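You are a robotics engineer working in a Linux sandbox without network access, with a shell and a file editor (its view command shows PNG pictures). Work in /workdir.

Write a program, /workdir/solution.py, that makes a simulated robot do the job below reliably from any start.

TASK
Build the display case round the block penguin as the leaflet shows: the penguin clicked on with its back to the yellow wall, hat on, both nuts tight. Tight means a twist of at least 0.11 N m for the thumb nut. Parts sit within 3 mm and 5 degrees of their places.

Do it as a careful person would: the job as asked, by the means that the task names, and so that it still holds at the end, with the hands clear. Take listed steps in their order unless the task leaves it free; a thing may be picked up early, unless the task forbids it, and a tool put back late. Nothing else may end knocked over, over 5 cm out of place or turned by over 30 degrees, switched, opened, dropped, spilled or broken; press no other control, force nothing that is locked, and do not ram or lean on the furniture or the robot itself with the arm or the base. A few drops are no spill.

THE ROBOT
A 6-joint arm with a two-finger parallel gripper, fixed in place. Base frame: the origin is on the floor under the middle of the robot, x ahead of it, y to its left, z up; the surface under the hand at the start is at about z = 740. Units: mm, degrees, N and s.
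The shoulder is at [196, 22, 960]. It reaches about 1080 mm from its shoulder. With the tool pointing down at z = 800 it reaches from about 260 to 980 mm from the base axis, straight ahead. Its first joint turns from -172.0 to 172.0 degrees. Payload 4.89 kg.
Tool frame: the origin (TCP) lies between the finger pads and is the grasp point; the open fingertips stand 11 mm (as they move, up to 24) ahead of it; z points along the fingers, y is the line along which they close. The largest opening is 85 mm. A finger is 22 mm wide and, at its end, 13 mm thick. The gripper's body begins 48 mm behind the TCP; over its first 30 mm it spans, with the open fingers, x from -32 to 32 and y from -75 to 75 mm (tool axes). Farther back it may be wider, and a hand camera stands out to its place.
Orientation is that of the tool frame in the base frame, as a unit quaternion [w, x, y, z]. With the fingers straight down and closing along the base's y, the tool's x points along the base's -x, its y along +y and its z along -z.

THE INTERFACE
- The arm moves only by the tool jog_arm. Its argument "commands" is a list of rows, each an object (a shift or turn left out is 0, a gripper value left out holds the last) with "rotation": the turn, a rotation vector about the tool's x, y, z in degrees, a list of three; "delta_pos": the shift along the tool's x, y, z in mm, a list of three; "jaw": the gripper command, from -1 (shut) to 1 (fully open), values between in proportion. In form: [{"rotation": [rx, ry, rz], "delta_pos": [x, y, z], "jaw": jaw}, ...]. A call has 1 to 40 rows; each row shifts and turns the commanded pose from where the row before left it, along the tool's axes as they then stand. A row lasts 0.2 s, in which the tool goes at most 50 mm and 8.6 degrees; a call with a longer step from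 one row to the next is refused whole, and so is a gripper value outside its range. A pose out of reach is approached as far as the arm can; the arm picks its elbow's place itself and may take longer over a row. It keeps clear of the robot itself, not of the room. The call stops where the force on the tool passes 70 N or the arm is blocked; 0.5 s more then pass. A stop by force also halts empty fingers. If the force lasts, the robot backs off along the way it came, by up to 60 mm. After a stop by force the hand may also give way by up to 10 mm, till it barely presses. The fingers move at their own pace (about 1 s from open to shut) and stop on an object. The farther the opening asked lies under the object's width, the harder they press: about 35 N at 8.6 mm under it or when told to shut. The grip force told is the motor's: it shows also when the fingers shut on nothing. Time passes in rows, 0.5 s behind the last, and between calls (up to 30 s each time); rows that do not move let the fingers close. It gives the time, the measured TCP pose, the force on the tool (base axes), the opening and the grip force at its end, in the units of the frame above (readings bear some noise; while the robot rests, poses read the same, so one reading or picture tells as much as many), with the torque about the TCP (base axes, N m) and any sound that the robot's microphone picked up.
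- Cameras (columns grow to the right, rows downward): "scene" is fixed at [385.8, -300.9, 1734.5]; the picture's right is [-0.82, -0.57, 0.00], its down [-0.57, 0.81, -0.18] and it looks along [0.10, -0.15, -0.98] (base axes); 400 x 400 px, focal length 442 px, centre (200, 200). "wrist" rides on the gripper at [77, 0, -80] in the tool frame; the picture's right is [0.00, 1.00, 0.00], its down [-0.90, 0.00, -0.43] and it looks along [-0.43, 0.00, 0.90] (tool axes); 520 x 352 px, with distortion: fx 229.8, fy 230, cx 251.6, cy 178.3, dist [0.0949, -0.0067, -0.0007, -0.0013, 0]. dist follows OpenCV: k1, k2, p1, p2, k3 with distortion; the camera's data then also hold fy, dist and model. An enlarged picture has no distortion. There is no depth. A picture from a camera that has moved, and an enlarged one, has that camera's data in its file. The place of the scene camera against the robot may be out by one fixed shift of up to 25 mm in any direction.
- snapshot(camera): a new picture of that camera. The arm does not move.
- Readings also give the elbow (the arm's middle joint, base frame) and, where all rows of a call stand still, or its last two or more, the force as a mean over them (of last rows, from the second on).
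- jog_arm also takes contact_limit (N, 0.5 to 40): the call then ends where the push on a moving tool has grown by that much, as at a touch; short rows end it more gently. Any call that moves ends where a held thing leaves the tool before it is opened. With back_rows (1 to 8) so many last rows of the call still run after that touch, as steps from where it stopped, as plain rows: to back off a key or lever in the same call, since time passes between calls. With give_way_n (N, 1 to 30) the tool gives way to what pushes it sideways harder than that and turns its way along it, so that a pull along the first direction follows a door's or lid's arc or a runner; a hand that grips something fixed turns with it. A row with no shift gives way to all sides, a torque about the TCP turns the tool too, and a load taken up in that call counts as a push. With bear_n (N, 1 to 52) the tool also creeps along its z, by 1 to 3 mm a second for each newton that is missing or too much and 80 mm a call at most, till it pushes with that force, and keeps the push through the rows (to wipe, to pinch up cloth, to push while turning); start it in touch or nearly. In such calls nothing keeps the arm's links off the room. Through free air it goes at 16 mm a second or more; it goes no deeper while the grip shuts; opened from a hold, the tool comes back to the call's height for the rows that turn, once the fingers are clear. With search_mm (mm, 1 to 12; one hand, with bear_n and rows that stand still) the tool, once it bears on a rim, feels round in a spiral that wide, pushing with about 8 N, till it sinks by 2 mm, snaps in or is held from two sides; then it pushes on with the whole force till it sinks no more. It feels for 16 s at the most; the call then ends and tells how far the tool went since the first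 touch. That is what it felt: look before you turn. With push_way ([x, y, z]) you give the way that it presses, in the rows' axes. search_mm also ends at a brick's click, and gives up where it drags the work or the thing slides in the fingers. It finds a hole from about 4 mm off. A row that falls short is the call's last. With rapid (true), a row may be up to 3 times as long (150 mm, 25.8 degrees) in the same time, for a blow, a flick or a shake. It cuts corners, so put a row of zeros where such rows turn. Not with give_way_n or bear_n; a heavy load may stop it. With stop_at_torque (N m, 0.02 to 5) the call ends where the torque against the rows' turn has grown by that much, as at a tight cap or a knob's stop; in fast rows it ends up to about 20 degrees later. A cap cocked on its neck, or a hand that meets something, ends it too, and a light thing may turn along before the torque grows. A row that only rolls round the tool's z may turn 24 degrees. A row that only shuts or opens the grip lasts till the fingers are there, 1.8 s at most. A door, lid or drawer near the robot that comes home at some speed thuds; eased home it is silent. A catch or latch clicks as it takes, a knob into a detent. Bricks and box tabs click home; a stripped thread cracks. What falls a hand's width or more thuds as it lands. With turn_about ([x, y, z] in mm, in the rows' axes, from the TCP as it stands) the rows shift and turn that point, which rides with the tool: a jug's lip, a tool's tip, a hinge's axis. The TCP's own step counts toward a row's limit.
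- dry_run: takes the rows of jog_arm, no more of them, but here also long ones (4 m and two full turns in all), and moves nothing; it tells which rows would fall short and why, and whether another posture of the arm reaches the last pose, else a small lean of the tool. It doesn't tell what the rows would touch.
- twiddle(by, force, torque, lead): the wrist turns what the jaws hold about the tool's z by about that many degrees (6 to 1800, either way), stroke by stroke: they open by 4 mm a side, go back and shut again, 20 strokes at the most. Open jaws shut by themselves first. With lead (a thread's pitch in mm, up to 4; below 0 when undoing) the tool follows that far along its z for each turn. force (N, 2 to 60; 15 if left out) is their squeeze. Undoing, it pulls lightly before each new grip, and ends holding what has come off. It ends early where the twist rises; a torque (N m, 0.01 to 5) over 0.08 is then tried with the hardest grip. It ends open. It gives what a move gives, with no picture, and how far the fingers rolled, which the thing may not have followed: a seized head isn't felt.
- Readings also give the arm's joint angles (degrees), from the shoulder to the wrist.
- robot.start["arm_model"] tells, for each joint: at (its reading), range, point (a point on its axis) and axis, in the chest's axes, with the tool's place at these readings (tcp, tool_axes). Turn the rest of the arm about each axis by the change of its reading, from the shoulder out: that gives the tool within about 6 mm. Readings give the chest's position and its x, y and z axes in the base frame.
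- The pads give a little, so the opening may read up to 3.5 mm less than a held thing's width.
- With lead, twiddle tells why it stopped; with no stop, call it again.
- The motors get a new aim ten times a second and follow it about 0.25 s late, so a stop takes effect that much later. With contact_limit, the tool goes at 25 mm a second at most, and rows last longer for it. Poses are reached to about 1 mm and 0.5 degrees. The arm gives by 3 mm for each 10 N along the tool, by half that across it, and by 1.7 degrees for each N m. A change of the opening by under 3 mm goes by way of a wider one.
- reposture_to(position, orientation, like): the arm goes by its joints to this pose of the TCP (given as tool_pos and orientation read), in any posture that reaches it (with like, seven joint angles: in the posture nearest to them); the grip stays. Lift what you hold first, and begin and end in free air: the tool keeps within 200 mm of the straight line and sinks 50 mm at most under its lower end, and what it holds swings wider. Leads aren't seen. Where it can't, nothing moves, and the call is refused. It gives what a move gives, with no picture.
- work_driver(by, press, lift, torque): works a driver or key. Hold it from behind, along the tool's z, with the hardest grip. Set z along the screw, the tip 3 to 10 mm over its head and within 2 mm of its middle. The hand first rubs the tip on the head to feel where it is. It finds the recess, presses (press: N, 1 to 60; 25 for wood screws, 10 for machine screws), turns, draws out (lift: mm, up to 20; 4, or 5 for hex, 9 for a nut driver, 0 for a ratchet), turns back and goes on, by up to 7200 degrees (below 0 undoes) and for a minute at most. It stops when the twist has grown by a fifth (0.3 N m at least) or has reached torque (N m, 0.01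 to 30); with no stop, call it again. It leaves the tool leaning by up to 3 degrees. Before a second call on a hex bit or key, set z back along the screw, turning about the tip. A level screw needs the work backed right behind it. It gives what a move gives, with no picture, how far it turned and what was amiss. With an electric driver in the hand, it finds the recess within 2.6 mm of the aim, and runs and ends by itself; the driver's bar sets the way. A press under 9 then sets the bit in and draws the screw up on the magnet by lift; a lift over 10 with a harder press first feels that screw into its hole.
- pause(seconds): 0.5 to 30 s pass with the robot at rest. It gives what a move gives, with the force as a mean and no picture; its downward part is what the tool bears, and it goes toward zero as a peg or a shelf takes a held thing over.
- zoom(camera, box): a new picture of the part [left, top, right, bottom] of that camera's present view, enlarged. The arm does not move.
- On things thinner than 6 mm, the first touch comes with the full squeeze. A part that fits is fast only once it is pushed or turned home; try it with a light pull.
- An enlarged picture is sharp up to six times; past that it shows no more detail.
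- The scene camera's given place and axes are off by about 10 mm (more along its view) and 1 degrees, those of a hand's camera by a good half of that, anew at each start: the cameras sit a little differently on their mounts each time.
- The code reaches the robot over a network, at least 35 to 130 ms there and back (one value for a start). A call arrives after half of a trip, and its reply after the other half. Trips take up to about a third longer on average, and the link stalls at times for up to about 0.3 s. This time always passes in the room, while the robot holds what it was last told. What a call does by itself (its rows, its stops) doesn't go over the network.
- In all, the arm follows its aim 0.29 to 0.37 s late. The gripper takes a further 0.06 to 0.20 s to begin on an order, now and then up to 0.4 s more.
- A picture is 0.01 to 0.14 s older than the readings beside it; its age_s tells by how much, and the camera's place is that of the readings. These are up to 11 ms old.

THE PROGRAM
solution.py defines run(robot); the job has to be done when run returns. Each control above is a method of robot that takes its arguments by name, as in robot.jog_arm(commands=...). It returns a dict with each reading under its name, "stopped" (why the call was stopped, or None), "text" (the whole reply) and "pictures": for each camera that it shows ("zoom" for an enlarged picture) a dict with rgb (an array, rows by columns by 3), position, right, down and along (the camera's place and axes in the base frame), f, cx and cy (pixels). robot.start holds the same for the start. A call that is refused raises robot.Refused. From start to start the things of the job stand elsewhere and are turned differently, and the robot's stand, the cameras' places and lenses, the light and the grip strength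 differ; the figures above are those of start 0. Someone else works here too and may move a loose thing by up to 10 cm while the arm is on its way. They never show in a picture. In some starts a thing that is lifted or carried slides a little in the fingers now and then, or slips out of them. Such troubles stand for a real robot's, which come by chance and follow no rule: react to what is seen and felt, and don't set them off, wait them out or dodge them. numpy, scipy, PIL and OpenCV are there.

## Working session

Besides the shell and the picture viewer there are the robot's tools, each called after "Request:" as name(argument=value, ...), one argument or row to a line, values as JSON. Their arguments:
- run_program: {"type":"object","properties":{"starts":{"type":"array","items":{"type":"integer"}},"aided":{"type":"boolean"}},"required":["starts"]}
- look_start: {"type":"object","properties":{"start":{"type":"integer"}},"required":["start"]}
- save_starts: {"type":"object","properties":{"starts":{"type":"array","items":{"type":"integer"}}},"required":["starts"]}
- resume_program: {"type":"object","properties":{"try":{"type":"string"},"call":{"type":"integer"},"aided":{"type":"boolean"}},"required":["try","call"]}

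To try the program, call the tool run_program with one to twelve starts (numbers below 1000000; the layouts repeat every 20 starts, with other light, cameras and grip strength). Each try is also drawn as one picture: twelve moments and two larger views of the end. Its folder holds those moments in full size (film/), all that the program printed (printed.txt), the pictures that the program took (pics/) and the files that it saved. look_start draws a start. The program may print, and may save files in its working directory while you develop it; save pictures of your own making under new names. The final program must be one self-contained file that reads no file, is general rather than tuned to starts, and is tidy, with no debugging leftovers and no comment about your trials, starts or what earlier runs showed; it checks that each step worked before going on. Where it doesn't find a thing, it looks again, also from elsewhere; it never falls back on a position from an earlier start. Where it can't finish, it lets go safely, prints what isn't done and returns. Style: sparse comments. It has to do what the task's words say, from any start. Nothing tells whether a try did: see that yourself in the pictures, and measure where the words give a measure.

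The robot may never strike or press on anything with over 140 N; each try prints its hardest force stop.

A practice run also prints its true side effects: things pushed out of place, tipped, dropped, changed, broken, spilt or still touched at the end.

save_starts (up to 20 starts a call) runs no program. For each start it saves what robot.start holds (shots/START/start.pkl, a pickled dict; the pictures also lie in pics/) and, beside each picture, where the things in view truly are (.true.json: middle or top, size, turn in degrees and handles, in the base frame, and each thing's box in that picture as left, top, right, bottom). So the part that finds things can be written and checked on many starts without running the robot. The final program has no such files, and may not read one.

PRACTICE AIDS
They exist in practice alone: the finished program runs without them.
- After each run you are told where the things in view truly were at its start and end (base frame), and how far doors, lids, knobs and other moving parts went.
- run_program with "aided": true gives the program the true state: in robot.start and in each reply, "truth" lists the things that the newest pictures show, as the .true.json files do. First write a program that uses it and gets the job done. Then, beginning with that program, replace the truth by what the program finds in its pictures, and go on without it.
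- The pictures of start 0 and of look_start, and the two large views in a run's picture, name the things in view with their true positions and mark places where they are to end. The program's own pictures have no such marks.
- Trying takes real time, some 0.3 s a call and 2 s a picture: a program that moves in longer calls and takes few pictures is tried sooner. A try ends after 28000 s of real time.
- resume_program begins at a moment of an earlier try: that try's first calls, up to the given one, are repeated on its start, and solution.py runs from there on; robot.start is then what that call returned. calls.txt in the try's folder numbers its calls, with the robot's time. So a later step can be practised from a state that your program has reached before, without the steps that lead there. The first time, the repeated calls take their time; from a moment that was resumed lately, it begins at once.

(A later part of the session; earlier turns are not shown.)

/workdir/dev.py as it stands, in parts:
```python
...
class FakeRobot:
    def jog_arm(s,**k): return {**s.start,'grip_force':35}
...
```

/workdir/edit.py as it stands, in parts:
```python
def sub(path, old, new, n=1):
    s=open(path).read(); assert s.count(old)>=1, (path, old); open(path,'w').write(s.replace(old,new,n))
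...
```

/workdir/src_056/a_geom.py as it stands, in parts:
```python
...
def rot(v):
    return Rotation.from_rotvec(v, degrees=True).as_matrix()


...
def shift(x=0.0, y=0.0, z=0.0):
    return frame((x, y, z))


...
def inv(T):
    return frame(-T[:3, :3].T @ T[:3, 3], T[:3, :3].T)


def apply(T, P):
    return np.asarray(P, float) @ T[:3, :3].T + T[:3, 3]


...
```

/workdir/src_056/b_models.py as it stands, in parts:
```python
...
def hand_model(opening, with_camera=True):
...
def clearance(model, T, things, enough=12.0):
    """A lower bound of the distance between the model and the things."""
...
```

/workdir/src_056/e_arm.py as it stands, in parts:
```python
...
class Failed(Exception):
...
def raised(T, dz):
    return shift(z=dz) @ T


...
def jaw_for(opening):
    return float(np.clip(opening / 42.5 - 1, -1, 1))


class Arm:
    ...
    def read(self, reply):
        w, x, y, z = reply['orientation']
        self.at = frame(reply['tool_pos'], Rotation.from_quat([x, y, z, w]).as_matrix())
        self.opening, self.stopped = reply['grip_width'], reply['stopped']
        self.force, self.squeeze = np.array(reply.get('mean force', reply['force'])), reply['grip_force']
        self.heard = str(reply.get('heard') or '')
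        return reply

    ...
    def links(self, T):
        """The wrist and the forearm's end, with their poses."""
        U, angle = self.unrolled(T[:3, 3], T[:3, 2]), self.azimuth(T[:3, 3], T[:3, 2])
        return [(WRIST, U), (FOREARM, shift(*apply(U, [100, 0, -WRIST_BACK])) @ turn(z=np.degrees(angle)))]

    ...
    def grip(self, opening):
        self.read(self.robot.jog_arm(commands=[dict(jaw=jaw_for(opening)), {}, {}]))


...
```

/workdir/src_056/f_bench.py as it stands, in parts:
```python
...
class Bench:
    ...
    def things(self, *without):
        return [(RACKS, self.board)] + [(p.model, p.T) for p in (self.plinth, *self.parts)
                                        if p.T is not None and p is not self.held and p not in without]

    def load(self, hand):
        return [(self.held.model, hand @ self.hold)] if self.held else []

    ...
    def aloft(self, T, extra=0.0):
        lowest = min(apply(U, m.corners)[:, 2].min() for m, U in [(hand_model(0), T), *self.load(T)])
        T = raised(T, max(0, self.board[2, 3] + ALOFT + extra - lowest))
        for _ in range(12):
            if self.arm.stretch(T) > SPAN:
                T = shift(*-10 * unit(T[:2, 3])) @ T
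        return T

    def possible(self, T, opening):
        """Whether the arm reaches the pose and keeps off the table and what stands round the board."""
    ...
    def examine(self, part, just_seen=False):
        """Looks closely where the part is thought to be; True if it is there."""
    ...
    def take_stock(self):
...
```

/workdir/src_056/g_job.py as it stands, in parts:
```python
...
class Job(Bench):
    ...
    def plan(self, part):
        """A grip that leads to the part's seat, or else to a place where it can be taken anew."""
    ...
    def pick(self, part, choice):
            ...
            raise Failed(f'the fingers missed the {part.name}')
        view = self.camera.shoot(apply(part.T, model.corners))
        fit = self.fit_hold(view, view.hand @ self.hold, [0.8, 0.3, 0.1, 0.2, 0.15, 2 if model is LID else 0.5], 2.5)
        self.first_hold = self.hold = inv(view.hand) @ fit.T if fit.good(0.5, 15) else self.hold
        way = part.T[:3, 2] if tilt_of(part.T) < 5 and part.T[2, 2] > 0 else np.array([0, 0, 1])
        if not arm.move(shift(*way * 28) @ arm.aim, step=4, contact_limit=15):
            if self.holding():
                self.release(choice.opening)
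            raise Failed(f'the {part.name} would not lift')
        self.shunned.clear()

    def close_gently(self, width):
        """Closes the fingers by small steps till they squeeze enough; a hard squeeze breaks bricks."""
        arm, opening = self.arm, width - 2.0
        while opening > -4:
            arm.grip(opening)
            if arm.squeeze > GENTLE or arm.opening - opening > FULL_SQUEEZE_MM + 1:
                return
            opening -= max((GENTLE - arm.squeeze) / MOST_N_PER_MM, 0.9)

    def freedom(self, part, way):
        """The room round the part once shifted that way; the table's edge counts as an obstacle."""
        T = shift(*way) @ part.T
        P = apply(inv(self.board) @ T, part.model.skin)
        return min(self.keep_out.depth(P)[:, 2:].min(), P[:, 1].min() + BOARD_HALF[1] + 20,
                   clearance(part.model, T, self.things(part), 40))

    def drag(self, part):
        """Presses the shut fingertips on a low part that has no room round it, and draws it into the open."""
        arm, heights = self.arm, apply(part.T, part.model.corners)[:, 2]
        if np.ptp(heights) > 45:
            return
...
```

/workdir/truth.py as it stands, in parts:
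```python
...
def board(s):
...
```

```bash
cd /workdir && python3 - <<'E'
import json,glob,numpy as np,cv2
B=np.array([562,-506]);a=np.radians(-137);R=np.array([[np.cos(a),np.sin(a)],[-np.sin(a),np.cos(a)]])
ims=[]
for n in (170,177,180,183):
    f=f'runs/057_start146/pics/{n}_zoom'
    j=json.load(open(f+'.json'));p=np.array(j['position']);d=np.array(j['along'])
    q=p+d*(760-p[2])/d[2]
    print(n,p.round(),(R@(q[:2]-B)).round())
    ims.append(cv2.resize(cv2.imread(f+'.png'),(640,433)))
cv2.imwrite('v/s146.png',np.vstack([np.hstack(ims[:2]),np.hstack(ims[2:])]))
E
grep -h "left the tool" runs/0[3-5]*/printed.txt | sed 's/; the commanded.*//' | sed 's/.*\(penguin\|hat\|post\|pane\|lid\|nut\): stopped in row \([0-9]*\).*/\1 \2/' | sort | uniq -c | tr '\n' ';'; ls *.py *.sh | tr '\n' ' '; cat mk.sh; cat dbg.py
```

```text
170 [ 360. -557.  914.] [ 255. -101.]
177 [ 323. -386. 1018.] [131. -98.]
180 [ 482. -389. 1017.] [129. -95.]
183 [ 531. -607. 1019.] [138. -97.]
      1 hat 1;      1 hat 7;      2 hat 8;      1 lid 1;      7 lid 8;      2 nut 1;      1 nut 12;      3 nut 2;      2 nut 7;      4 nut 8;      1 pane 10;      1 pane 12;      1 pane 2;      1 pane 32;      3 pane 7;      1 pane 9;      1 penguin 5;      3 penguin 7;      4 penguin 8;      1 post 1;      2 post 12;      1 post 13;      1 post 15;      1 post 16;      3 post 7;      4 post 8;      3 post 9;base.py chk.py dbg.py dev.py e1.py e10.py e11.py e12.py e13.py e14.py e2.py e20.py e21.py e22.py e23.py e24.py e25.py e26.py e27.py e28.py e29.py e3.py e30.py e31.py e32.py e33.py e34.py e35.py e36.py e37.py e38.py e39.py e4.py e40.py e41.py e42.py e43.py e44.py e5.py e6.py e7.py e8.py e9.py ed.py edit.py eh.py es.py final_038.py final_045.py final_056.py g1.py g2.py g3.py g4.py m.py mk.sh mont.py s2.sh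 sh.py sl.sh sm.py solution.py t1.py t10.py t11.py t12.py t13.py t14.py t15.py t16.py t17.py t18.py t19.py t2.py t20.py t21.py t22.py t3.py t4.py t5.py t6.py t7.py t8.py t9.py t_boards.py t_common.py t_j.py t_setup.py tab.py truth.py cd /workdir; cat src/[a-g]_*.py "$@" > solution.py; python3 -m pyflakes solution.py 2>/dev/null; python3 -c "compile(open('solution.py').read(),'s','exec')"


# ======== debug hooks
import pickle, time, traceback
np.set_printoptions(precision=2, suppress=True, linewidth=200)
DBG = dict(n=0, views=0, truth=None, t=0, calls=0, fits=[])
LOG = open('log.txt', 'w')
TRUE_NAMES = dict(CLOSED='case plinth', PLINTH='case plinth', LID='case lid', PENGUIN='block penguin', HAT='red bobble hat', NUT='thumb nut', POST='corner post', PANE='acrylic pane')
def P6(T):
    return 'p=%s r=%s' % (T[:3, 3], rotvec(T))
def note(*a):
    print('[%3d %.0fs]' % (DBG['calls'], DBG['t']), *a, file=LOG, flush=True)
def _name(model):
    return ([k for k, v in globals().items() if v is model] + ['model'])[0]
def _versus(model, T, truth):
    ts = [t for t in truth or [] if t['name'] == TRUE_NAMES.get(_name(model))]
    if not ts: return ''
    C = apply(T, model.corners); c = apply(T, model.centre)
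    t = min(ts, key=lambda t: np.linalg.norm(t['centre'] - c))
    return 'ERR %s low %.1f yaw %.0f tilt %s' % ((c - t['centre']).round(1), C[:, 2].min() - t['foot_top_z'][0], wrap(yaw_of(T) - t["yaw"], SYMMETRY.get(model, 360)), t['tilt'])
def _overlay(m, T, v, others, ground, text):
    im = cv2.resize(v.rgb[:, :, ::-1].astype(np.uint8), None, fx=1.5, fy=1.5, interpolation=cv2.INTER_CUBIC)
    i, o, st = visible_edges(m, T, v, others, ground)
    for u, k in zip(v.project(apply(T, m.samples[i, :3])), st.any(1)):
        cv2.circle(im, tuple(np.rint(((u + .5) * 1.5 - .5) * 8).astype(int)), 7, (0, 255, 0) if k else (255, 0, 255), -1, cv2.LINE_AA, 3)
    cv2.putText(im, text, (3, im.shape[0] - 6), 0, 0.5, (0, 0, 255), 1)
    return im
def _report(tag, model, T0, f, views, others=(), ground='board'):
    DBG['n'] += 1; name = _name(model); D = inv(T0) @ f.T
    note('f%03d' % DBG['n'], tag, name, 'v', [v.id for v in views], '%.2f n%d' % (f.share, f.count), 'd', np.r_[D[:3, 3], rotvec(D)].round(1), 'at', f.T[:3, 3].round(1), 'yaw %.1f tilt %.1f' % (yaw_of(f.T), tilt_of(f.T)), _versus(model, f.T, views[-1].truth))
    cv2.imwrite('f%03d_%s.jpg' % (DBG['n'], name), _overlay(model, f.T, views[-1], others, ground, '%s %s %.2f %d' % (tag, name, f.share, f.count)), [1, 85])
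_fit = fit_edges
def fit_edges(model, T, views, sigma, reach=3.0, pivot=np.eye(4), others=(), ground='board', **kw):
    f = _fit(model, T, views, sigma, reach, pivot, others, ground, **kw)
    if DBG.get('group') is None: _report('fit', model, T, f, views, others, ground)
    else: DBG['group'].append((f, (model, T, f, views, others, ground)))
    return f
def _grouped(cls, name):
    inner = getattr(cls, name)
    def outer(self, *a, **k):
        DBG['group'] = g = []
        try: f = inner(self, *a, **k)
        finally: DBG['group'] = None
        for x, args in g:
            if x is f: _report(name, args[0], g[0][1][1], *args[2:])
        if name == 'check_hold': note('      shares', ' '.join('%.2f/%d' % (x.share, x.count) for x, _ in g))
        return f
    setattr(cls, name, outer)
def _traced(cls, name):
    inner = getattr(cls, name)
    def outer(self, *a, **k):
        note('>', name, *[x.name for x in a if isinstance(x, Part)]); t = time.process_time()
        try: r = inner(self, *a, **k)
        except (Failed, Stuck) as e:
            note('< FAILED', name, e); raise
        except Exception:
            note('CRASH', traceback.format_exc()); print('CRASH'); raise
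        if name == 'survey':
            for p in (self.plinth, *self.parts):
                if p.T is not None and not p.placed and p.model not in (POST, PANE): note('   ', p.name, p.T[:3, 3].round(), round(yaw_of(p.T)), round(tilt_of(p.T)), _versus(p.model, p.T, sum([v.truth or [] for v in a[0]], [])))
        if name == 'calibrate': note('    camera', P6(self.camera.error), r)
        if name == 'plan' and r: note('    grasp merit %.1f open %d at %s lean %.0f' % (r.merit, r.opening, r.grip.pose[:3, 3].round(), lean_of(r.grip.pose)))
        if name == 'inspect': note('    placed', r)
        if time.process_time() - t > 3: note('<', name, 'cpu %.1f' % (time.process_time() - t))
        pickle.dump(dict(board=self.board, white=self.white, error=self.camera.error, parts={p.name: (p.T, p.placed) for p in (self.plinth, *self.parts)}), open('s%03d.pkl' % DBG['views'], 'wb'))
        return r
    setattr(cls, name, outer)
_top = globals().get('Job', Bench)
for _n in ('measure', 'check_hold'):
    if hasattr(_top, _n): _grouped(_top, _n)
for _n in ('survey', 'calibrate', 'examine', 'hunt', 'plan', 'pick', 'insert', 'set_down', 'tighten', 'release', 'inspect', 'recover', 'drag', 'lay_down', 'look_round', 'swap', 'find_leaflet', 'loose_grip', 'square', 'find_clutter'):
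    if hasattr(_top, _n): _traced(_top, _n)
_check = Job.check_hold
def check_hold(self, view, *a):
    pickle.dump(dict(model=_name(self.held.model), width=self.width, first=self.first_hold, hold=self.hold, others=[(_name(m), T) for m, T in self.blockers(view.hand, self.held)]), open('h%03d.pkl' % view.id, 'wb'))
    return _check(self, view, *a)
Job.check_hold = check_hold
_search = search
def search(model, *a, **k):
    r = _search(model, *a, **k); note('      search', _name(model), ' '.join('%.2f' % s for s, _ in r)); return r
_shoot = Camera.shoot
def shoot(self, *a, **k):
    v = _shoot(self, *a, **k)
    DBG['views'] += 1; v.id = DBG['views']; v.truth = DBG['truth']
    pickle.dump(dict(rgb=v.rgb.astype(np.uint8), f=v.f, c=v.c, S=v.stated, opening=v.opening, on_hand=self.on_hand, error=self.error, at=self.arm.at, truth=DBG['truth']), open('v%03d.pkl' % v.id, 'wb'))
    return v
Camera.shoot = shoot
class Spy:
    def __init__(s, r):
        s.r = r; s.start = r.start; s.Refused = r.Refused; DBG['truth'] = r.start.get('truth')
    def __getattr__(s, k):
        def call(**kw):
            d = getattr(s.r, k)(**kw)
            DBG['calls'] += 1; DBG['t'] = d.get('t', DBG['t'])
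            if d.get('truth'): DBG['truth'] = d['truth']
            extra = {a: b for a, b in d.items() if not a.startswith('stopped') and a not in ('stopped', 'text', 't', 'tool_pos', 'orientation', 'force', 'torque', 'grip_width', 'grip_force', 'joint angles', 'elbow', "joints allow a turn about the tool's z of", 'chest position', 'chest axes', 'truth', 'pictures', 'mean force')}
            opts = {a: b for a, b in kw.items() if a != 'commands'}
            changed = abs(d.get('grip_width', DBG.get('w', 0)) - DBG.get('w', 0)) > 1; DBG['w'] = d.get('grip_width', DBG.get('w', 0))
            if 'tool_pos' in d and (changed or k not in ('jog_arm', 'zoom') or d['stopped'] or extra or np.linalg.norm(d['force']) > 4):
                note('   ', k, opts, '->', 'TOUCH' if 'changed by as much' in (d['stopped'] or '') else d['stopped'], d['tool_pos'], 'F', d.get('mean force', d['force']), 'M', d['torque'], 'w', d['grip_width'], d['grip_force'], extra or '')
            return d
        return call
_run = run
def run(robot):
    t, w = time.process_time(), time.time()
    try:
        _run(Spy(robot))
    except Exception:
        note(traceback.format_exc()); print("CRASH", traceback.format_exc().splitlines()[-1])
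    finally:
        print('cpu %.0f wall %.0f pics %d' % (time.process_time() - t, time.time() - w, DBG['views']))
```

View /workdir/v/s146.png

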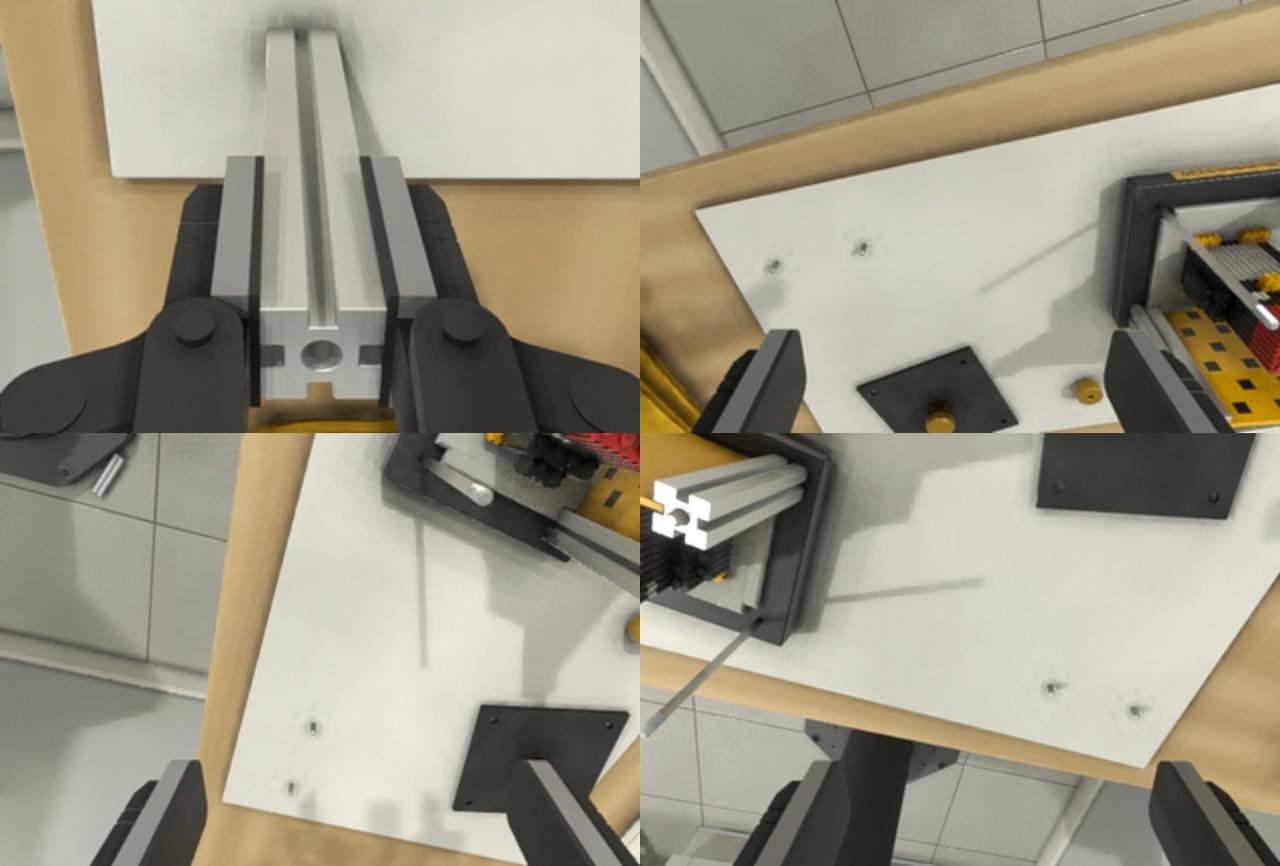

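```bash
cd /workdir && grep -h "plinth" runs/*/printed.txt | cut -c1-90 | sort | uniq -c | sort -rn | head; echo; grep -h "not seen where" runs/0[3-5]*/printed.txt | cut -d: -f1 | sort | uniq -c; echo; cat t22.py; echo ------; cat t21.py | head -50; echo -----; cat edit.py; sed -n 1,19p src/a_geom.py; cat chk.py | head -30
```

```text
      8     self.track_plinth([view])
      4   File "solution.py", line 993, in track_plinth
      4   File "solution.py", line 992, in track_plinth
      4     others = self.blockers(views[0].hand, plinth, *[self.lid] * self.lid.placed)
      4     fit = fit_edges(self.case(), plinth.T, views, [0.7, 0.7, 0, 0, 0, 0.5], 1.5, others=ot
      1 right nut: the plinth has moved
      1 [{'name': 'case plinth', 'centre': [463.0, -407.0, 815.0], 'size': [124.0, 124.0, 135.0], 
      1 Stopped: the plinth was not found. Not done: penguin, hat, left post, right post, left pan

     13 hat
      6 left nut
      5 lid
      9 penguin
      5 right nut
      1 squeeze 33 31.6 18.1; hat
      1 squeeze 33 32.2 22.2; hat
      1 squeeze 42 36.7 16.9; squeeze 33 32.2 20.2; penguin


_travel = Job.travel
def travel(self, goal, opening=None):
    arm, part = self.arm, self.held
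    if part is None or part not in self.to_drop: return _travel(self, goal, opening)
    self.to_drop.remove(part)
    up, over = self.aloft(arm.aim), self.aloft(goal)
    arm.move(up, step=20, settle=0)
    k = self.rng.uniform(0, 0.7)
    arm.move(shift(*(over - up)[:3, 3] * k) @ up @ turn(*self.rng.normal(size=3) * [10, 10, 0]), settle=2)
    arm.grip(self.width + 20)
    raise Failed('TEST DROP')
Job.travel = travel
_gently = Job.close_gently
def close_gently(self, width):
    _gently(self, width); print('squeeze', width, self.arm.opening, self.arm.squeeze, end='; ')
Job.close_gently = close_gently
def _run(robot):
    job = Job(robot)
    job.take_stock()
    job.rng = np.random.default_rng(int(time.time() * 1000))
    job.to_drop = job.parts[:2]
    try:
        for part in job.parts[:2]: job.assemble(part)
        print('placed')
    except Stuck as e:
        print('STUCK', e); job.let_go(); return
------

_travel = Job.travel
def travel(self, goal, opening=None):
    arm, part = self.arm, self.held
    if part is None or part not in self.to_drop: return _travel(self, goal, opening)
    self.to_drop.remove(part)
    for _ in range(200):
        side = self.rng.choice([-1, 1])
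        T = self.board @ shift(self.rng.uniform(318, 330), self.rng.uniform(-110, -20) * side, -1) @ turn(z=90 * side + self.rng.uniform(-10, 10)) @ turn(y=self.rng.uniform(25, 40)) @ turn(z=self.rng.integers(4) * 90) @ inv(self.hold)
        if self.back:
            T = self.board @ shift(self.rng.uniform(-150, 150), self.rng.uniform(168, 176), -1) @ turn(z=90 + 90 * side + self.rng.uniform(-6, 6)) @ turn(y=self.rng.uniform(25, 40)) @ turn(z=self.rng.integers(4) * 90) @ inv(self.hold)
        if self.possible(T, 40) and clearance(hand_model(40), T, self.things(part)) > 10: break
    else:
        print('no drop'); return _travel(self, goal, opening)
    _travel(self, T)
    arm.grip(self.width + 16)
    raise Failed('TEST DROP')
Job.travel = travel
_clutter = Job.find_clutter
def find_clutter(self, part):
    _clutter(self, part); print('bare', np.round(self.limits['bare']), 'part', apply(inv(self.board) @ part.T, part.model.centre).round())
Job.find_clutter = find_clutter
def _run(robot):
    job = Job(robot)
    job.take_stock()
    job.back = job.board[0, 3] > 520
    job.rng = np.random.default_rng(int(time.time() * 1000))
    job.to_drop = [job.parts[2]]
    try: job.assemble(job.parts[2]); print('placed')
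    except Stuck as e:
        print('STUCK', e); job.let_go(); return
Job.swap = lambda self, part: None
_drag = Job.drag
def drag(self, part):
    a = apply(inv(self.board) @ part.T, part.model.centre); r = _drag(self, part)
    print('drag', r, a.round(), '->', apply(inv(self.board) @ part.T, part.model.centre).round())
Job.drag = drag
_persist = Job.persist
Job.persist = lambda self, step, part, tries: _persist(self, step, part, 7)
_look_round = Job.look_round
def look_round(self, part):
    if not getattr(self, 'shoved', False) and part.fallen:
        self.shoved, arm = True, self.arm
        P = apply(inv(self.board) @ part.T, part.model.corners)
        y = P[:, 1].mean(); x = P[np.abs(P[:, 1] - y) < 60, 0].min() - 18
        hand = min((facing(apply(self.board, [x, y, 2.5 + tip_reach(0)]), yaw_of(self.board) + h) for h in (0, 180)), key=lambda T: abs(arm.roll(T)))
        self.travel(hand, 0)
        arm.move(shift(*self.board[:3, 0] * 130) @ hand, step=4, contact_limit=2.5)
        at = apply(arm.at, [0, 0, tip_reach(0)]) + self.board[:3, 0] * 20
        arm.move(raised(shift(*self.board[:3, 0] * -6) @ arm.aim, 40), step=5)
-----
def sub(path, old, new, n=1):
    s=open(path).read(); assert s.count(old)>=1, (path, old); open(path,'w').write(s.replace(old,new,n))
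def between(path, a, b, new):
    s=open(path).read(); i=s.index(a); j=s.index(b,i) if b else len(s); open(path,'w').write(s[:i]+new+s[j:])
A,B,C,D,E,F,G=['/workdir/src/'+n+'.py' for n in 'a_geom b_models c_fit d_find e_arm f_bench g_job'.split()]
"""Builds the display case round the block penguin.

Every part is a model of convex solids. The models are found in the wrist camera's pictures by
colour, fitted to their edges, and used again to keep the hand clear of its surroundings.
"""
import contextlib
import copy
import functools
import itertools

import cv2
import numpy as np
from scipy import ndimage
from scipy.spatial import ConvexHull
from scipy.spatial.transform import Rotation


# ---------------------------------------------------------------- geometry

# last-seen true error of every part against its seat (aided runs)
import pickle,glob,sys,numpy as np
SEATS=[('pen','block penguin',0,-3.8,811,360,0),('hat','red bobble hat',0,0,851,90,0),('pL','corner post',-46,-46,818,90,0),('pR','corner post',46,-46,818,90,0),
('nL','acrylic pane',-46,0,817.5,180,90),('nR','acrylic pane',46,0,817.5,180,90),('nF','acrylic pane',0,-46,817.5,180,0),('lid','case lid',0,0,881.5,90,0),('uL','thumb nut',-46,-46,880,1,0),('uR','thumb nut',46,-46,880,1,0)]
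for run in sys.argv[1:]:
  for d in sorted(glob.glob(f'runs/{run}*')):
    last={};pl=None
    for f in sorted(glob.glob(d+'/v[0-9]*.pkl')):
        tr=pickle.load(open(f,'rb'))['truth'] or []
        for t in tr:
            if t['name']=='case plinth': pl=t
        if pl is None: continue
        a=np.radians(pl['yaw']);R=np.array([[np.cos(a),np.sin(a)],[-np.sin(a),np.cos(a)]])
        for t in tr:
            p=np.r_[R@(np.array(t['centre'][:2])-pl['centre'][:2]),t['centre'][2]]
            for k,n,x,y,z,sym,y0 in SEATS:
                e=p-[x,y,z]
                if n==t['name'] and np.hypot(*e[:2])<12 and abs(e[2])<20:
                    last[k]=(np.hypot(*e[:2]),e[2],(t.get('yaw',0)-pl['yaw']-y0+sym/2)%sym-sym/2,t.get('tilt',0))
    bad=[f'{k}:{np.round(v,1)}' for k,v in last.items() if v[0]>2.1 or abs(v[1])>1.2 or abs(v[2])>2.5 or v[3]>1]
    print(d[5:],'missing',[s[0] for s in SEATS if s[0] not in last],'off',bad)
```

```bash
cd /workdir && python3 - <<'E'
from edit import *
sub(G, """            raise Failed(f'the {part.name} would not lift')
        self.shunned.clear()
""", """            raise Failed(f'the {part.name} would not lift')
        self.shunned.clear()
        self.lift_inward(part)

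    def lift_inward(self, part):
        \"\"\"Lifts a part from near the table's edge toward the board's middle, where a fall does less harm.\"\"\"
        arm, others = self.arm, self.things(part)
        low, y = raised(arm.aim, 15), apply(inv(self.board) @ part.T, part.model.centre)[1]
        if y > -50 or part is self.lid:
            return
        rise = (self.aloft(low) - low)[:3, 3]
        ways = [rot([0, 0, heading]) @ self.board[:3, 1] * min(-y, 120) for heading in (0, 20, -20, 40, -40)]

        def clear(U):
            moving = [(hand_model(self.width), U), *self.load(U), *arm.links(U)]
            return self.possible(U, self.width) and all(clearance(m, T, others) > 11 for m, T in moving)

        for way in sorted(ways, key=lambda w: -self.freedom(part, w)):
            if all(clear(shift(*k * (way + rise)) @ low) for k in np.linspace(0, 1, 10)):
                if not arm.move(low, shift(*way + rise) @ low, step=20, settle=0):
                    raise Failed(arm.stopped)
                return
""")
E
cat > t23.py <<'E'


MODE = 'NEW'
def _run(robot):
    job = Job(robot)
    job.take_stock()
    arm = job.arm
    rng = np.random.default_rng(1)
    state = dict(armed=False)
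    _move = arm.move
    def move(*poses, step=40.0, settle=1, opening=None, **options):
        if not state['armed'] or step != 20: return _move(*poses, step=step, settle=settle, opening=opening, **options)
        state['armed'] = False
        rows = [row for a, b in zip((arm.aim, *poses), poses) for row in arm.rows(a, b, step)] + [{}] * 2
        rows[-5]['jaw'] = jaw_for(job.width + 8)
        arm.read(robot.jog_arm(commands=rows)); arm.aim = poses[-1].copy()
        print(job.held.name, 'way', (inv(job.board)[:3, :3] @ (poses[-1] - poses[0])[:3, 3]).round(), end='; ')
        return True
    arm.move = move
    if MODE == 'OLD': job.lift_inward = lambda part: None
    for part in [job.parts[2], job.parts[3], job.parts[4], job.parts[5], job.parts[6]]:
        try:
            if not job.examine(part): print('skip', part.name, end='; '); continue
            choice = job.plan(part)
            state['armed'] = True
            job.pick(part, choice)
            if state['armed']: arm.move(job.aloft(arm.aim), step=20)
            job.held, part.T = None, None
            arm.grip(85)
        except Exception as e:
            print('skip', part.name, e, end='; '); state['armed'] = False; job.held = None
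    print()
E
sh mk.sh dbg.py t23.py; awk 'length>120' src/*.py
```

```text
(no output)
```

Request:
run_program(
  starts=[146,2,4,9,11,17],
  aided=true,
)

```text
start 146: the program ran to its end; ended at 134 s after 62 calls; force stops 0; side effects: none; picture: runs/058_start146/film.png
truly, at the start (base frame, mm): case plinth middle [570.0, -435.0, 815.0], turned -143.0 degrees; corner post middle [354.0, -562.0, 798.0], turned -137.0 degrees; corner post middle [303.0, -609.0, 798.0], turned -137.0 degrees; acrylic pane middle [635.0, -291.0, 797.0], turned -137.0 degrees; acrylic pane middle [672.0, -331.0, 797.0], turned -137.0 degrees; acrylic pane middle [710.0, -372.0, 797.0], turned -137.0 degrees; case lid middle [493.0, -689.0, 761.0], turned 57.0 degrees; block penguin middle [269.0, -657.0, 782.0], turned -49.0 degrees; red bobble hat middle [428.0, -406.0, 758.0], turned 7.0 degrees; thumb nut middle [753.0, -409.0, 755.0], turned -50.0 degrees; thumb nut middle [598.0, -598.0, 755.0], turned -85.0 degrees
truly, at the end (base frame, mm): case plinth middle [570.0, -435.0, 815.0], turned -143.0 degrees; corner post middle [354.0, -562.0, 798.0], turned -137.0 degrees; corner post middle [303.0, -609.0, 798.0], turned -137.0 degrees; acrylic pane middle [635.0, -291.0, 797.0], turned -137.0 degrees; acrylic pane middle [672.0, -331.0, 797.0], turned -137.0 degrees; acrylic pane middle [710.0, -372.0, 797.0], turned -137.0 degrees; case lid middle [493.0, -689.0, 761.0], turned 57.0 degrees; block penguin middle [269.0, -657.0, 782.0], turned -49.0 degrees; red bobble hat middle [428.0, -406.0, 758.0], turned 7.0 degrees; thumb nut middle [753.0, -409.0, 755.0], turned -50.0 degrees; thumb nut middle [598.0, -598.0, 755.0], turned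 -85.0 degrees; case work board middle [562.0, -506.0, 754.0], turned -137.0 degrees
CRASH
skip left post unsupported operand type(s) for +: 'NoneType' and 'int'; CRASH
skip right post unsupported operand type(s) for +: 'NoneType' and 'int'; CRASH
skip left pane unsupported operand type(s) for +: 'NoneType' and 'int'; CRASH
skip right pane unsupported operand type(s) for +: 'NoneType' and 'int'; CRASH
skip front pane unsupported operand type(s) for +: 'NoneType' and 'int'; 
cpu 53 wall 192 pics 21

start 2: the program ran to its end; ended at 138 s after 62 calls; force stops 0; side effects: none; picture: runs/058_start2/film.png
truly, at the start (base frame, mm): case plinth middle [500.0, -394.0, 815.0], turned -135.0 degrees; corner post middle [334.0, -497.0, 798.0], turned -135.0 degrees; corner post middle [285.0, -547.0, 798.0], turned -135.0 degrees; acrylic pane middle [603.0, -214.0, 797.0], turned -135.0 degrees; acrylic pane middle [642.0, -253.0, 797.0], turned -135.0 degrees; acrylic pane middle [681.0, -292.0, 797.0], turned -135.0 degrees; case lid middle [429.0, -683.0, 761.0], turned -173.0 degrees; block penguin middle [622.0, -554.0, 786.0], turned 116.0 degrees; red bobble hat middle [558.0, -477.0, 760.0], turned 30.0 degrees; thumb nut middle [498.0, -530.0, 755.0], turned 16.0 degrees; thumb nut middle [725.0, -233.0, 755.0], turned -129.0 degrees; case work board middle [539.0, -433.0, 754.0], turned -135.0 degrees
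truly, at the end (base frame, mm): case plinth middle [500.0, -394.0, 815.0], turned -135.0 degrees; corner post middle [334.0, -497.0, 798.0], turned -135.0 degrees; corner post middle [285.0, -547.0, 798.0], turned -135.0 degrees; acrylic pane middle [603.0, -214.0, 797.0], turned -135.0 degrees; acrylic pane middle [642.0, -253.0, 797.0], turned -135.0 degrees; acrylic pane middle [681.0, -292.0, 797.0], turned -135.0 degrees; case lid middle [429.0, -683.0, 761.0], turned -173.0 degrees; block penguin middle [622.0, -554.0, 786.0], turned 116.0 degrees; red bobble hat middle [558.0, -477.0, 760.0], turned 30.0 degrees; thumb nut middle [498.0, -530.0, 755.0], turned 16.0 degrees; thumb nut middle [725.0, -233.0, 755.0], turned -129.0 degrees; case work board middle [539.0, -433.0, 754.0], turned -135.0 degrees; black two-by-four brick middle [954.0, 7.0, 746.0], turned -133.0 degrees; black two-by-four brick middle [946.0, 63.0, 746.0], turned 43.0 degrees
CRASH
skip left post unsupported operand type(s) for +: 'NoneType' and 'int'; CRASH
skip right post unsupported operand type(s) for +: 'NoneType' and 'int'; CRASH
skip left pane unsupported operand type(s) for +: 'NoneType' and 'int'; CRASH
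skip right pane unsupported operand type(s) for +: 'NoneType' and 'int'; CRASH
skip front pane unsupported operand type(s) for +: 'NoneType' and 'int'; 
cpu 58 wall 206 pics 21

start 4: the program ran to its end; ended at 141 s after 62 calls; force stops 0; side effects: none; picture: runs/058_start4/film.png
truly, at the start (base frame, mm): case plinth middle [477.0, -371.0, 815.0], turned -69.0 degrees; corner post middle [284.0, -515.0, 798.0], turned -135.0 degrees; corner post middle [235.0, -564.0, 798.0], turned -135.0 degrees; acrylic pane middle [555.0, -234.0, 797.0], turned -135.0 degrees; acrylic pane middle [594.0, -273.0, 797.0], turned -135.0 degrees; acrylic pane middle [633.0, -312.0, 797.0], turned -135.0 degrees; case lid middle [454.0, -619.0, 761.0], turned 32.0 degrees; block penguin middle [352.0, -490.0, 786.0], turned -67.0 degrees; red bobble hat middle [709.0, -317.0, 760.0], turned -135.0 degrees; thumb nut middle [594.0, -474.0, 755.0], turned -137.0 degrees; thumb nut middle [710.0, -438.0, 755.0], turned -4.0 degrees; black two-by-four brick middle [839.0, 98.0, 746.0], turned -135.0 degrees; black two-by-four brick middle [883.0, 7.0, 746.0], turned -133.0 degrees; black two-by-four brick middle [876.0, 63.0, 746.0], turned 43.0 degrees
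truly, at the end (base frame, mm): case plinth middle [477.0, -371.0, 815.0], turned -69.0 degrees; corner post middle [284.0, -515.0, 798.0], turned -135.0 degrees; corner post middle [235.0, -564.0, 798.0], turned -135.0 degrees; acrylic pane middle [555.0, -234.0, 797.0], turned -135.0 degrees; acrylic pane middle [594.0, -273.0, 797.0], turned -135.0 degrees; acrylic pane middle [633.0, -312.0, 797.0], turned -135.0 degrees; case lid middle [454.0, -619.0, 761.0], turned 32.0 degrees; block penguin middle [352.0, -490.0, 786.0], turned -67.0 degrees; red bobble hat middle [709.0, -317.0, 760.0], turned -135.0 degrees; thumb nut middle [594.0, -474.0, 755.0], turned -137.0 degrees; thumb nut middle [710.0, -438.0, 755.0], turned -4.0 degrees; case work board middle [490.0, -452.0, 754.0], turned -135.0 degrees
CRASH
skip left post unsupported operand type(s) for +: 'NoneType' and 'int'; CRASH
skip right post unsupported operand type(s) for +: 'NoneType' and 'int'; CRASH
skip left pane unsupported operand type(s) for +: 'NoneType' and 'int'; CRASH
skip right pane unsupported operand type(s) for +: 'NoneType' and 'int'; CRASH
skip front pane unsupported operand type(s) for +: 'NoneType' and 'int'; 
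cpu 56 wall 202 pics 21

start 9: the program ran to its end; ended at 136 s after 62 calls; force stops 0; side effects: none; picture: runs/058_start9/film.png
truly, at the start (base frame, mm): case plinth middle [413.0, -454.0, 815.0], turned -48.0 degrees; corner post middle [310.0, -546.0, 798.0], turned -134.0 degrees; corner post middle [261.0, -596.0, 798.0], turned -134.0 degrees; acrylic pane middle [576.0, -261.0, 797.0], turned -134.0 degrees; acrylic pane middle [615.0, -299.0, 797.0], turned -134.0 degrees; acrylic pane middle [655.0, -338.0, 797.0], turned -134.0 degrees; case lid middle [460.0, -687.0, 761.0], turned -49.0 degrees; block penguin middle [413.0, -794.0, 786.0], turned -70.0 degrees; red bobble hat middle [695.0, -405.0, 760.0], turned -132.0 degrees; thumb nut middle [668.0, -212.0, 755.0], turned -90.0 degrees; thumb nut middle [512.0, -277.0, 755.0], turned -124.0 degrees; case work board middle [514.0, -480.0, 754.0], turned -134.0 degrees
truly, at the end (base frame, mm): case plinth middle [413.0, -454.0, 815.0], turned -48.0 degrees; corner post middle [310.0, -546.0, 798.0], turned -134.0 degrees; corner post middle [261.0, -596.0, 798.0], turned -134.0 degrees; acrylic pane middle [576.0, -261.0, 797.0], turned -134.0 degrees; acrylic pane middle [615.0, -299.0, 797.0], turned -134.0 degrees; acrylic pane middle [655.0, -338.0, 797.0], turned -134.0 degrees; case lid middle [460.0, -687.0, 761.0], turned -49.0 degrees; block penguin middle [413.0, -794.0, 786.0], turned -70.0 degrees; red bobble hat middle [695.0, -405.0, 760.0], turned -132.0 degrees; thumb nut middle [668.0, -212.0, 755.0], turned -90.0 degrees; thumb nut middle [512.0, -277.0, 755.0], turned -124.0 degrees; case work board middle [514.0, -480.0, 754.0], turned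 -134.0 degrees
CRASH
skip left post unsupported operand type(s) for +: 'NoneType' and 'int'; CRASH
skip right post unsupported operand type(s) for +: 'NoneType' and 'int'; CRASH
skip left pane unsupported operand type(s) for +: 'NoneType' and 'int'; CRASH
skip right pane unsupported operand type(s) for +: 'NoneType' and 'int'; CRASH
skip front pane unsupported operand type(s) for +: 'NoneType' and 'int'; 
cpu 55 wall 200 pics 21

start 11: the program ran to its end; ended at 147 s after 62 calls; force stops 0; side effects: none; picture: runs/058_start11/film.png
truly, at the start (base frame, mm): case plinth middle [642.0, -348.0, 815.0], turned 130.0 degrees; corner post middle [395.0, -384.0, 798.0], turned -136.0 degrees; corner post middle [345.0, -432.0, 798.0], turned -136.0 degrees; acrylic pane middle [671.0, -108.0, 797.0], turned -136.0 degrees; acrylic pane middle [709.0, -148.0, 797.0], turned -136.0 degrees; acrylic pane middle [747.0, -188.0, 797.0], turned -136.0 degrees; case lid middle [410.0, -513.0, 761.0], turned 5.0 degrees; block penguin middle [469.0, -329.0, 786.0], turned -38.0 degrees; red bobble hat middle [567.0, -482.0, 760.0], turned 122.0 degrees; thumb nut middle [516.0, -206.0, 755.0], turned 133.0 degrees; thumb nut middle [649.0, -85.0, 755.0], turned -125.0 degrees; case work board middle [602.0, -325.0, 754.0], turned -136.0 degrees; case leaflet middle [830.0, -553.0, 873.0], turned -125.0 degrees
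truly, at the end (base frame, mm): case plinth middle [642.0, -348.0, 815.0], turned 130.0 degrees; corner post middle [395.0, -384.0, 798.0], turned -136.0 degrees; corner post middle [345.0, -432.0, 798.0], turned -136.0 degrees; acrylic pane middle [671.0, -108.0, 797.0], turned -136.0 degrees; acrylic pane middle [709.0, -148.0, 797.0], turned -136.0 degrees; acrylic pane middle [747.0, -188.0, 797.0], turned -136.0 degrees; case lid middle [410.0, -513.0, 761.0], turned 5.0 degrees; block penguin middle [469.0, -329.0, 786.0], turned -38.0 degrees; thumb nut middle [516.0, -206.0, 755.0], turned 133.0 degrees; thumb nut middle [649.0, -85.0, 755.0], turned -125.0 degrees; case work board middle [602.0, -325.0, 754.0], turned -136.0 degrees
CRASH
skip left post unsupported operand type(s) for +: 'NoneType' and 'int'; CRASH
skip right post unsupported operand type(s) for +: 'NoneType' and 'int'; CRASH
skip left pane unsupported operand type(s) for +: 'NoneType' and 'int'; CRASH
skip right pane unsupported operand type(s) for +: 'NoneType' and 'int'; CRASH
skip front pane unsupported operand type(s) for +: 'NoneType' and 'int'; 
cpu 61 wall 198 pics 21

start 17: the program ran to its end; ended at 141 s after 62 calls; force stops 0; side effects: none; picture: runs/058_start17/film.png
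truly, at the start (base frame, mm): case plinth middle [531.0, -340.0, 815.0], turned -113.0 degrees; corner post middle [325.0, -408.0, 798.0], turned -133.0 degrees; corner post middle [277.0, -459.0, 798.0], turned -133.0 degrees; acrylic pane middle [585.0, -117.0, 797.0], turned -133.0 degrees; acrylic pane middle [625.0, -154.0, 797.0], turned -133.0 degrees; acrylic pane middle [665.0, -192.0, 797.0], turned -133.0 degrees; case lid middle [473.0, -518.0, 761.0], turned 156.0 degrees; block penguin middle [607.0, -433.0, 786.0], turned 46.0 degrees; red bobble hat middle [489.0, -141.0, 758.0], turned 23.0 degrees; thumb nut middle [376.0, -366.0, 755.0], turned -44.0 degrees; thumb nut middle [605.0, -45.0, 755.0], turned -129.0 degrees; case work board middle [528.0, -337.0, 754.0], turned -133.0 degrees
truly, at the end (base frame, mm): case plinth middle [531.0, -340.0, 815.0], turned -113.0 degrees; corner post middle [325.0, -408.0, 798.0], turned -133.0 degrees; corner post middle [277.0, -459.0, 798.0], turned -133.0 degrees; acrylic pane middle [585.0, -117.0, 797.0], turned -133.0 degrees; acrylic pane middle [625.0, -154.0, 797.0], turned -133.0 degrees; acrylic pane middle [665.0, -192.0, 797.0], turned -133.0 degrees; case lid middle [473.0, -518.0, 761.0], turned 156.0 degrees; block penguin middle [607.0, -433.0, 786.0], turned 46.0 degrees; red bobble hat middle [489.0, -141.0, 758.0], turned 23.0 degrees; thumb nut middle [376.0, -366.0, 755.0], turned -44.0 degrees; thumb nut middle [605.0, -45.0, 755.0], turned -129.0 degrees; case work board middle [528.0, -337.0, 754.0], turned -133.0 degrees
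CRASH
skip left post unsupported operand type(s) for +: 'NoneType' and 'int'; CRASH
skip right post unsupported operand type(s) for +: 'NoneType' and 'int'; CRASH
skip left pane unsupported operand type(s) for +: 'NoneType' and 'int'; CRASH
skip right pane unsupported operand type(s) for +: 'NoneType' and 'int'; CRASH
skip front pane unsupported operand type(s) for +: 'NoneType' and 'int'; 
cpu 63 wall 198 pics 21
```

```bash
cd /workdir && sed -i "s/if not state\['armed'\] or step != 20:/if not state['armed'] or step != 20 or job.held is None:/" t23.py && sh mk.sh dbg.py t23.py && grep -c "job.held is None" solution.py
```

```text
1
```

Request:
run_program(
  starts=[146,2,4,9,11],
  aided=true,
)

```text
start 146: the program ran to its end; ended at 242 s after 112 calls; force stops 0; side effects: none; picture: runs/059_start146/film.png
truly, at the start (base frame, mm): case plinth middle [570.0, -435.0, 815.0], turned -143.0 degrees; corner post middle [354.0, -562.0, 798.0], turned -137.0 degrees; corner post middle [303.0, -609.0, 798.0], turned -137.0 degrees; acrylic pane middle [635.0, -291.0, 797.0], turned -137.0 degrees; acrylic pane middle [672.0, -331.0, 797.0], turned -137.0 degrees; acrylic pane middle [710.0, -372.0, 797.0], turned -137.0 degrees; case lid middle [493.0, -689.0, 761.0], turned 57.0 degrees; block penguin middle [269.0, -657.0, 782.0], turned -49.0 degrees; red bobble hat middle [428.0, -406.0, 758.0], turned 7.0 degrees; thumb nut middle [753.0, -409.0, 755.0], turned -50.0 degrees; thumb nut middle [598.0, -598.0, 755.0], turned -85.0 degrees
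truly, at the end (base frame, mm): case plinth middle [570.0, -435.0, 815.0], turned -143.0 degrees; corner post middle [357.0, -636.0, 798.0], turned -130.0 degrees; corner post middle [302.0, -609.0, 798.0], turned -139.0 degrees; acrylic pane middle [847.0, -287.0, 741.0], turned -59.0 degrees; acrylic pane middle [685.0, -380.0, 796.0], turned -136.0 degrees; acrylic pane middle [709.0, -374.0, 797.0], turned -137.0 degrees; case lid middle [493.0, -689.0, 761.0], turned 57.0 degrees; block penguin middle [269.0, -658.0, 782.0], turned -49.0 degrees; red bobble hat middle [428.0, -406.0, 758.0], turned 7.0 degrees; thumb nut middle [753.0, -409.0, 755.0], turned -50.0 degrees; thumb nut middle [598.0, -598.0, 755.0], turned -85.0 degrees; case work board middle [562.0, -506.0, 754.0], turned -137.0 degrees
left post way [ 64.  76. 132.]; right post way [0. 0. 0.]; left pane way [0. 0. 0.]; right pane way [ 34.  41. 132.]; front pane way [-70.  83. 132.]; 
cpu 57 wall 236 pics 31

start 2: the program ran to its end; ended at 243 s after 112 calls; force stops 0; side effects: none; picture: runs/059_start2/film.png
truly, at the start (base frame, mm): case plinth middle [500.0, -394.0, 815.0], turned -135.0 degrees; corner post middle [334.0, -497.0, 798.0], turned -135.0 degrees; corner post middle [285.0, -547.0, 798.0], turned -135.0 degrees; acrylic pane middle [603.0, -214.0, 797.0], turned -135.0 degrees; acrylic pane middle [642.0, -253.0, 797.0], turned -135.0 degrees; acrylic pane middle [681.0, -292.0, 797.0], turned -135.0 degrees; case lid middle [429.0, -683.0, 761.0], turned -173.0 degrees; block penguin middle [622.0, -554.0, 786.0], turned 116.0 degrees; red bobble hat middle [558.0, -477.0, 760.0], turned 30.0 degrees; thumb nut middle [498.0, -530.0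, 755.0], turned 16.0 degrees; thumb nut middle [725.0, -233.0, 755.0], turned -129.0 degrees; case work board middle [539.0, -433.0, 754.0], turned -135.0 degrees
truly, at the end (base frame, mm): case plinth middle [500.0, -394.0, 815.0], turned -135.0 degrees; corner post middle [403.0, -503.0, 798.0], turned -144.0 degrees; corner post middle [358.0, -552.0, 798.0], turned -135.0 degrees; acrylic pane middle [613.0, -354.0, 764.0], turned -146.0 degrees; acrylic pane middle [668.0, -317.0, 769.0], turned -137.0 degrees; acrylic pane middle [731.0, -342.0, 749.0], turned -134.0 degrees; case lid middle [429.0, -683.0, 761.0], turned -173.0 degrees; block penguin middle [622.0, -554.0, 786.0], turned 116.0 degrees; red bobble hat middle [558.0, -477.0, 760.0], turned 30.0 degrees; thumb nut middle [498.0, -530.0, 755.0], turned 16.0 degrees; thumb nut middle [725.0, -233.0, 755.0], turned -129.0 degrees; case work board middle [539.0, -433.0, 754.0], turned -135.0 degrees
left post way [-64.  76. 132.]; right post way [-64.  76. 132.]; left pane way [0. 0. 0.]; right pane way [ 34.  41. 133.]; front pane way [ 70.  83. 132.]; 
cpu 60 wall 245 pics 31

start 4: the program ran to its end; ended at 250 s after 112 calls; force stops 0; side effects: none; picture: runs/059_start4/film.png
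truly, at the start (base frame, mm): case plinth middle [477.0, -371.0, 815.0], turned -69.0 degrees; corner post middle [284.0, -515.0, 798.0], turned -135.0 degrees; corner post middle [235.0, -564.0, 798.0], turned -135.0 degrees; acrylic pane middle [555.0, -234.0, 797.0], turned -135.0 degrees; acrylic pane middle [594.0, -273.0, 797.0], turned -135.0 degrees; acrylic pane middle [633.0, -312.0, 797.0], turned -135.0 degrees; case lid middle [454.0, -619.0, 761.0], turned 32.0 degrees; block penguin middle [352.0, -490.0, 786.0], turned -67.0 degrees; red bobble hat middle [709.0, -317.0, 760.0], turned -135.0 degrees; thumb nut middle [594.0, -474.0, 755.0], turned -137.0 degrees; thumb nut middle [710.0, -438.0, 755.0], turned -4.0 degrees; black two-by-four brick middle [839.0, 98.0, 746.0], turned -135.0 degrees; black two-by-four brick middle [883.0, 7.0, 746.0], turned -133.0 degrees; black two-by-four brick middle [876.0, 63.0, 746.0], turned 43.0 degrees
truly, at the end (base frame, mm): case plinth middle [477.0, -371.0, 815.0], turned -69.0 degrees; corner post middle [290.0, -590.0, 798.0], turned -127.0 degrees; corner post middle [287.0, -617.0, 798.0], turned -135.0 degrees; acrylic pane middle [778.0, -221.0, 741.0], turned -83.0 degrees; acrylic pane middle [608.0, -324.0, 796.0], turned -135.0 degrees; acrylic pane middle [635.0, -312.0, 797.0], turned -135.0 degrees; case lid middle [454.0, -619.0, 761.0], turned 32.0 degrees; block penguin middle [352.0, -490.0, 786.0], turned -67.0 degrees; red bobble hat middle [709.0, -317.0, 760.0], turned -135.0 degrees; thumb nut middle [594.0, -474.0, 755.0], turned -137.0 degrees; thumb nut middle [710.0, -438.0, 755.0], turned -4.0 degrees; case work board middle [490.0, -452.0, 754.0], turned -135.0 degrees
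left post way [ 64.  77. 132.]; right post way [ -0. 100. 132.]; left pane way [0. 0. 0.]; right pane way [ 34.  41. 132.]; front pane way [-70.  83. 132.]; 
cpu 59 wall 245 pics 31

start 9: the program ran to its end; ended at 241 s after 112 calls; force stops 0; side effects: none; picture: runs/059_start9/film.png
truly, at the start (base frame, mm): case plinth middle [413.0, -454.0, 815.0], turned -48.0 degrees; corner post middle [310.0, -546.0, 798.0], turned -134.0 degrees; corner post middle [261.0, -596.0, 798.0], turned -134.0 degrees; acrylic pane middle [576.0, -261.0, 797.0], turned -134.0 degrees; acrylic pane middle [615.0, -299.0, 797.0], turned -134.0 degrees; acrylic pane middle [655.0, -338.0, 797.0], turned -134.0 degrees; case lid middle [460.0, -687.0, 761.0], turned -49.0 degrees; block penguin middle [413.0, -794.0, 786.0], turned -70.0 degrees; red bobble hat middle [695.0, -405.0, 760.0], turned -132.0 degrees; thumb nut middle [668.0, -212.0, 755.0], turned -90.0 degrees; thumb nut middle [512.0, -277.0, 755.0], turned -124.0 degrees; case work board middle [514.0, -480.0, 754.0], turned -134.0 degrees
truly, at the end (base frame, mm): case plinth middle [413.0, -454.0, 815.0], turned -48.0 degrees; corner post middle [340.0, -608.0, 798.0], turned -128.0 degrees; corner post middle [326.0, -624.0, 798.0], turned -138.0 degrees; acrylic pane middle [587.0, -444.0, 749.0], turned -164.0 degrees; acrylic pane middle [634.0, -350.0, 788.0], turned -134.0 degrees; acrylic pane middle [665.0, -352.0, 808.0], turned -134.0 degrees; case lid middle [460.0, -687.0, 761.0], turned -49.0 degrees; block penguin middle [413.0, -794.0, 786.0], turned -70.0 degrees; red bobble hat middle [695.0, -405.0, 760.0], turned -132.0 degrees; thumb nut middle [668.0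, -212.0, 755.0], turned -90.0 degrees; thumb nut middle [512.0, -277.0, 755.0], turned -124.0 degrees; case work board middle [514.0, -480.0, 754.0], turned -134.0 degrees; case leaflet middle [715.0, -704.0, 873.0], turned -134.0 degrees
left post way [ 34.  94. 131.]; right post way [-34.  94. 132.]; left pane way [0. 0. 0.]; right pane way [ 34.  41. 132.]; front pane way [ 69.  83. 132.]; 
cpu 57 wall 230 pics 31

start 11: the program ran to its end; ended at 252 s after 112 calls; force stops 0; side effects: none; picture: runs/059_start11/film.png
truly, at the start (base frame, mm): case plinth middle [642.0, -348.0, 815.0], turned 130.0 degrees; corner post middle [395.0, -384.0, 798.0], turned -136.0 degrees; corner post middle [345.0, -432.0, 798.0], turned -136.0 degrees; acrylic pane middle [671.0, -108.0, 797.0], turned -136.0 degrees; acrylic pane middle [709.0, -148.0, 797.0], turned -136.0 degrees; acrylic pane middle [747.0, -188.0, 797.0], turned -136.0 degrees; case lid middle [410.0, -513.0, 761.0], turned 5.0 degrees; block penguin middle [469.0, -329.0, 786.0], turned -38.0 degrees; red bobble hat middle [567.0, -482.0, 760.0], turned 122.0 degrees; thumb nut middle [516.0, -206.0, 755.0], turned 133.0 degrees; thumb nut middle [649.0, -85.0, 755.0], turned -125.0 degrees; case work board middle [602.0, -325.0, 754.0], turned -136.0 degrees; case leaflet middle [830.0, -553.0, 873.0], turned -125.0 degrees
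truly, at the end (base frame, mm): case plinth middle [642.0, -348.0, 815.0], turned 130.0 degrees; corner post middle [463.0, -390.0, 798.0], turned -141.0 degrees; corner post middle [406.0, -361.0, 757.0], turned 123.0 degrees; acrylic pane middle [883.0, -98.0, 741.0], turned -65.0 degrees; acrylic pane middle [756.0, -166.0, 796.0], turned -137.0 degrees; acrylic pane middle [747.0, -189.0, 797.0], turned -136.0 degrees; case lid middle [410.0, -513.0, 761.0], turned 5.0 degrees; block penguin middle [469.0, -329.0, 786.0], turned -39.0 degrees; red bobble hat middle [567.0, -482.0, 760.0], turned 122.0 degrees; thumb nut middle [516.0, -206.0, 755.0], turned 133.0 degrees; thumb nut middle [649.0, -85.0, 755.0], turned -125.0 degrees; case work board middle [602.0, -325.0, 754.0], turned -136.0 degrees
left post way [-64.  77. 132.]; right post way [-64.  77. 132.]; left pane way [0. 0. 0.]; right pane way [-34.  41. 132.]; front pane way [-70.  83. 133.]; 
cpu 60 wall 247 pics 31
```

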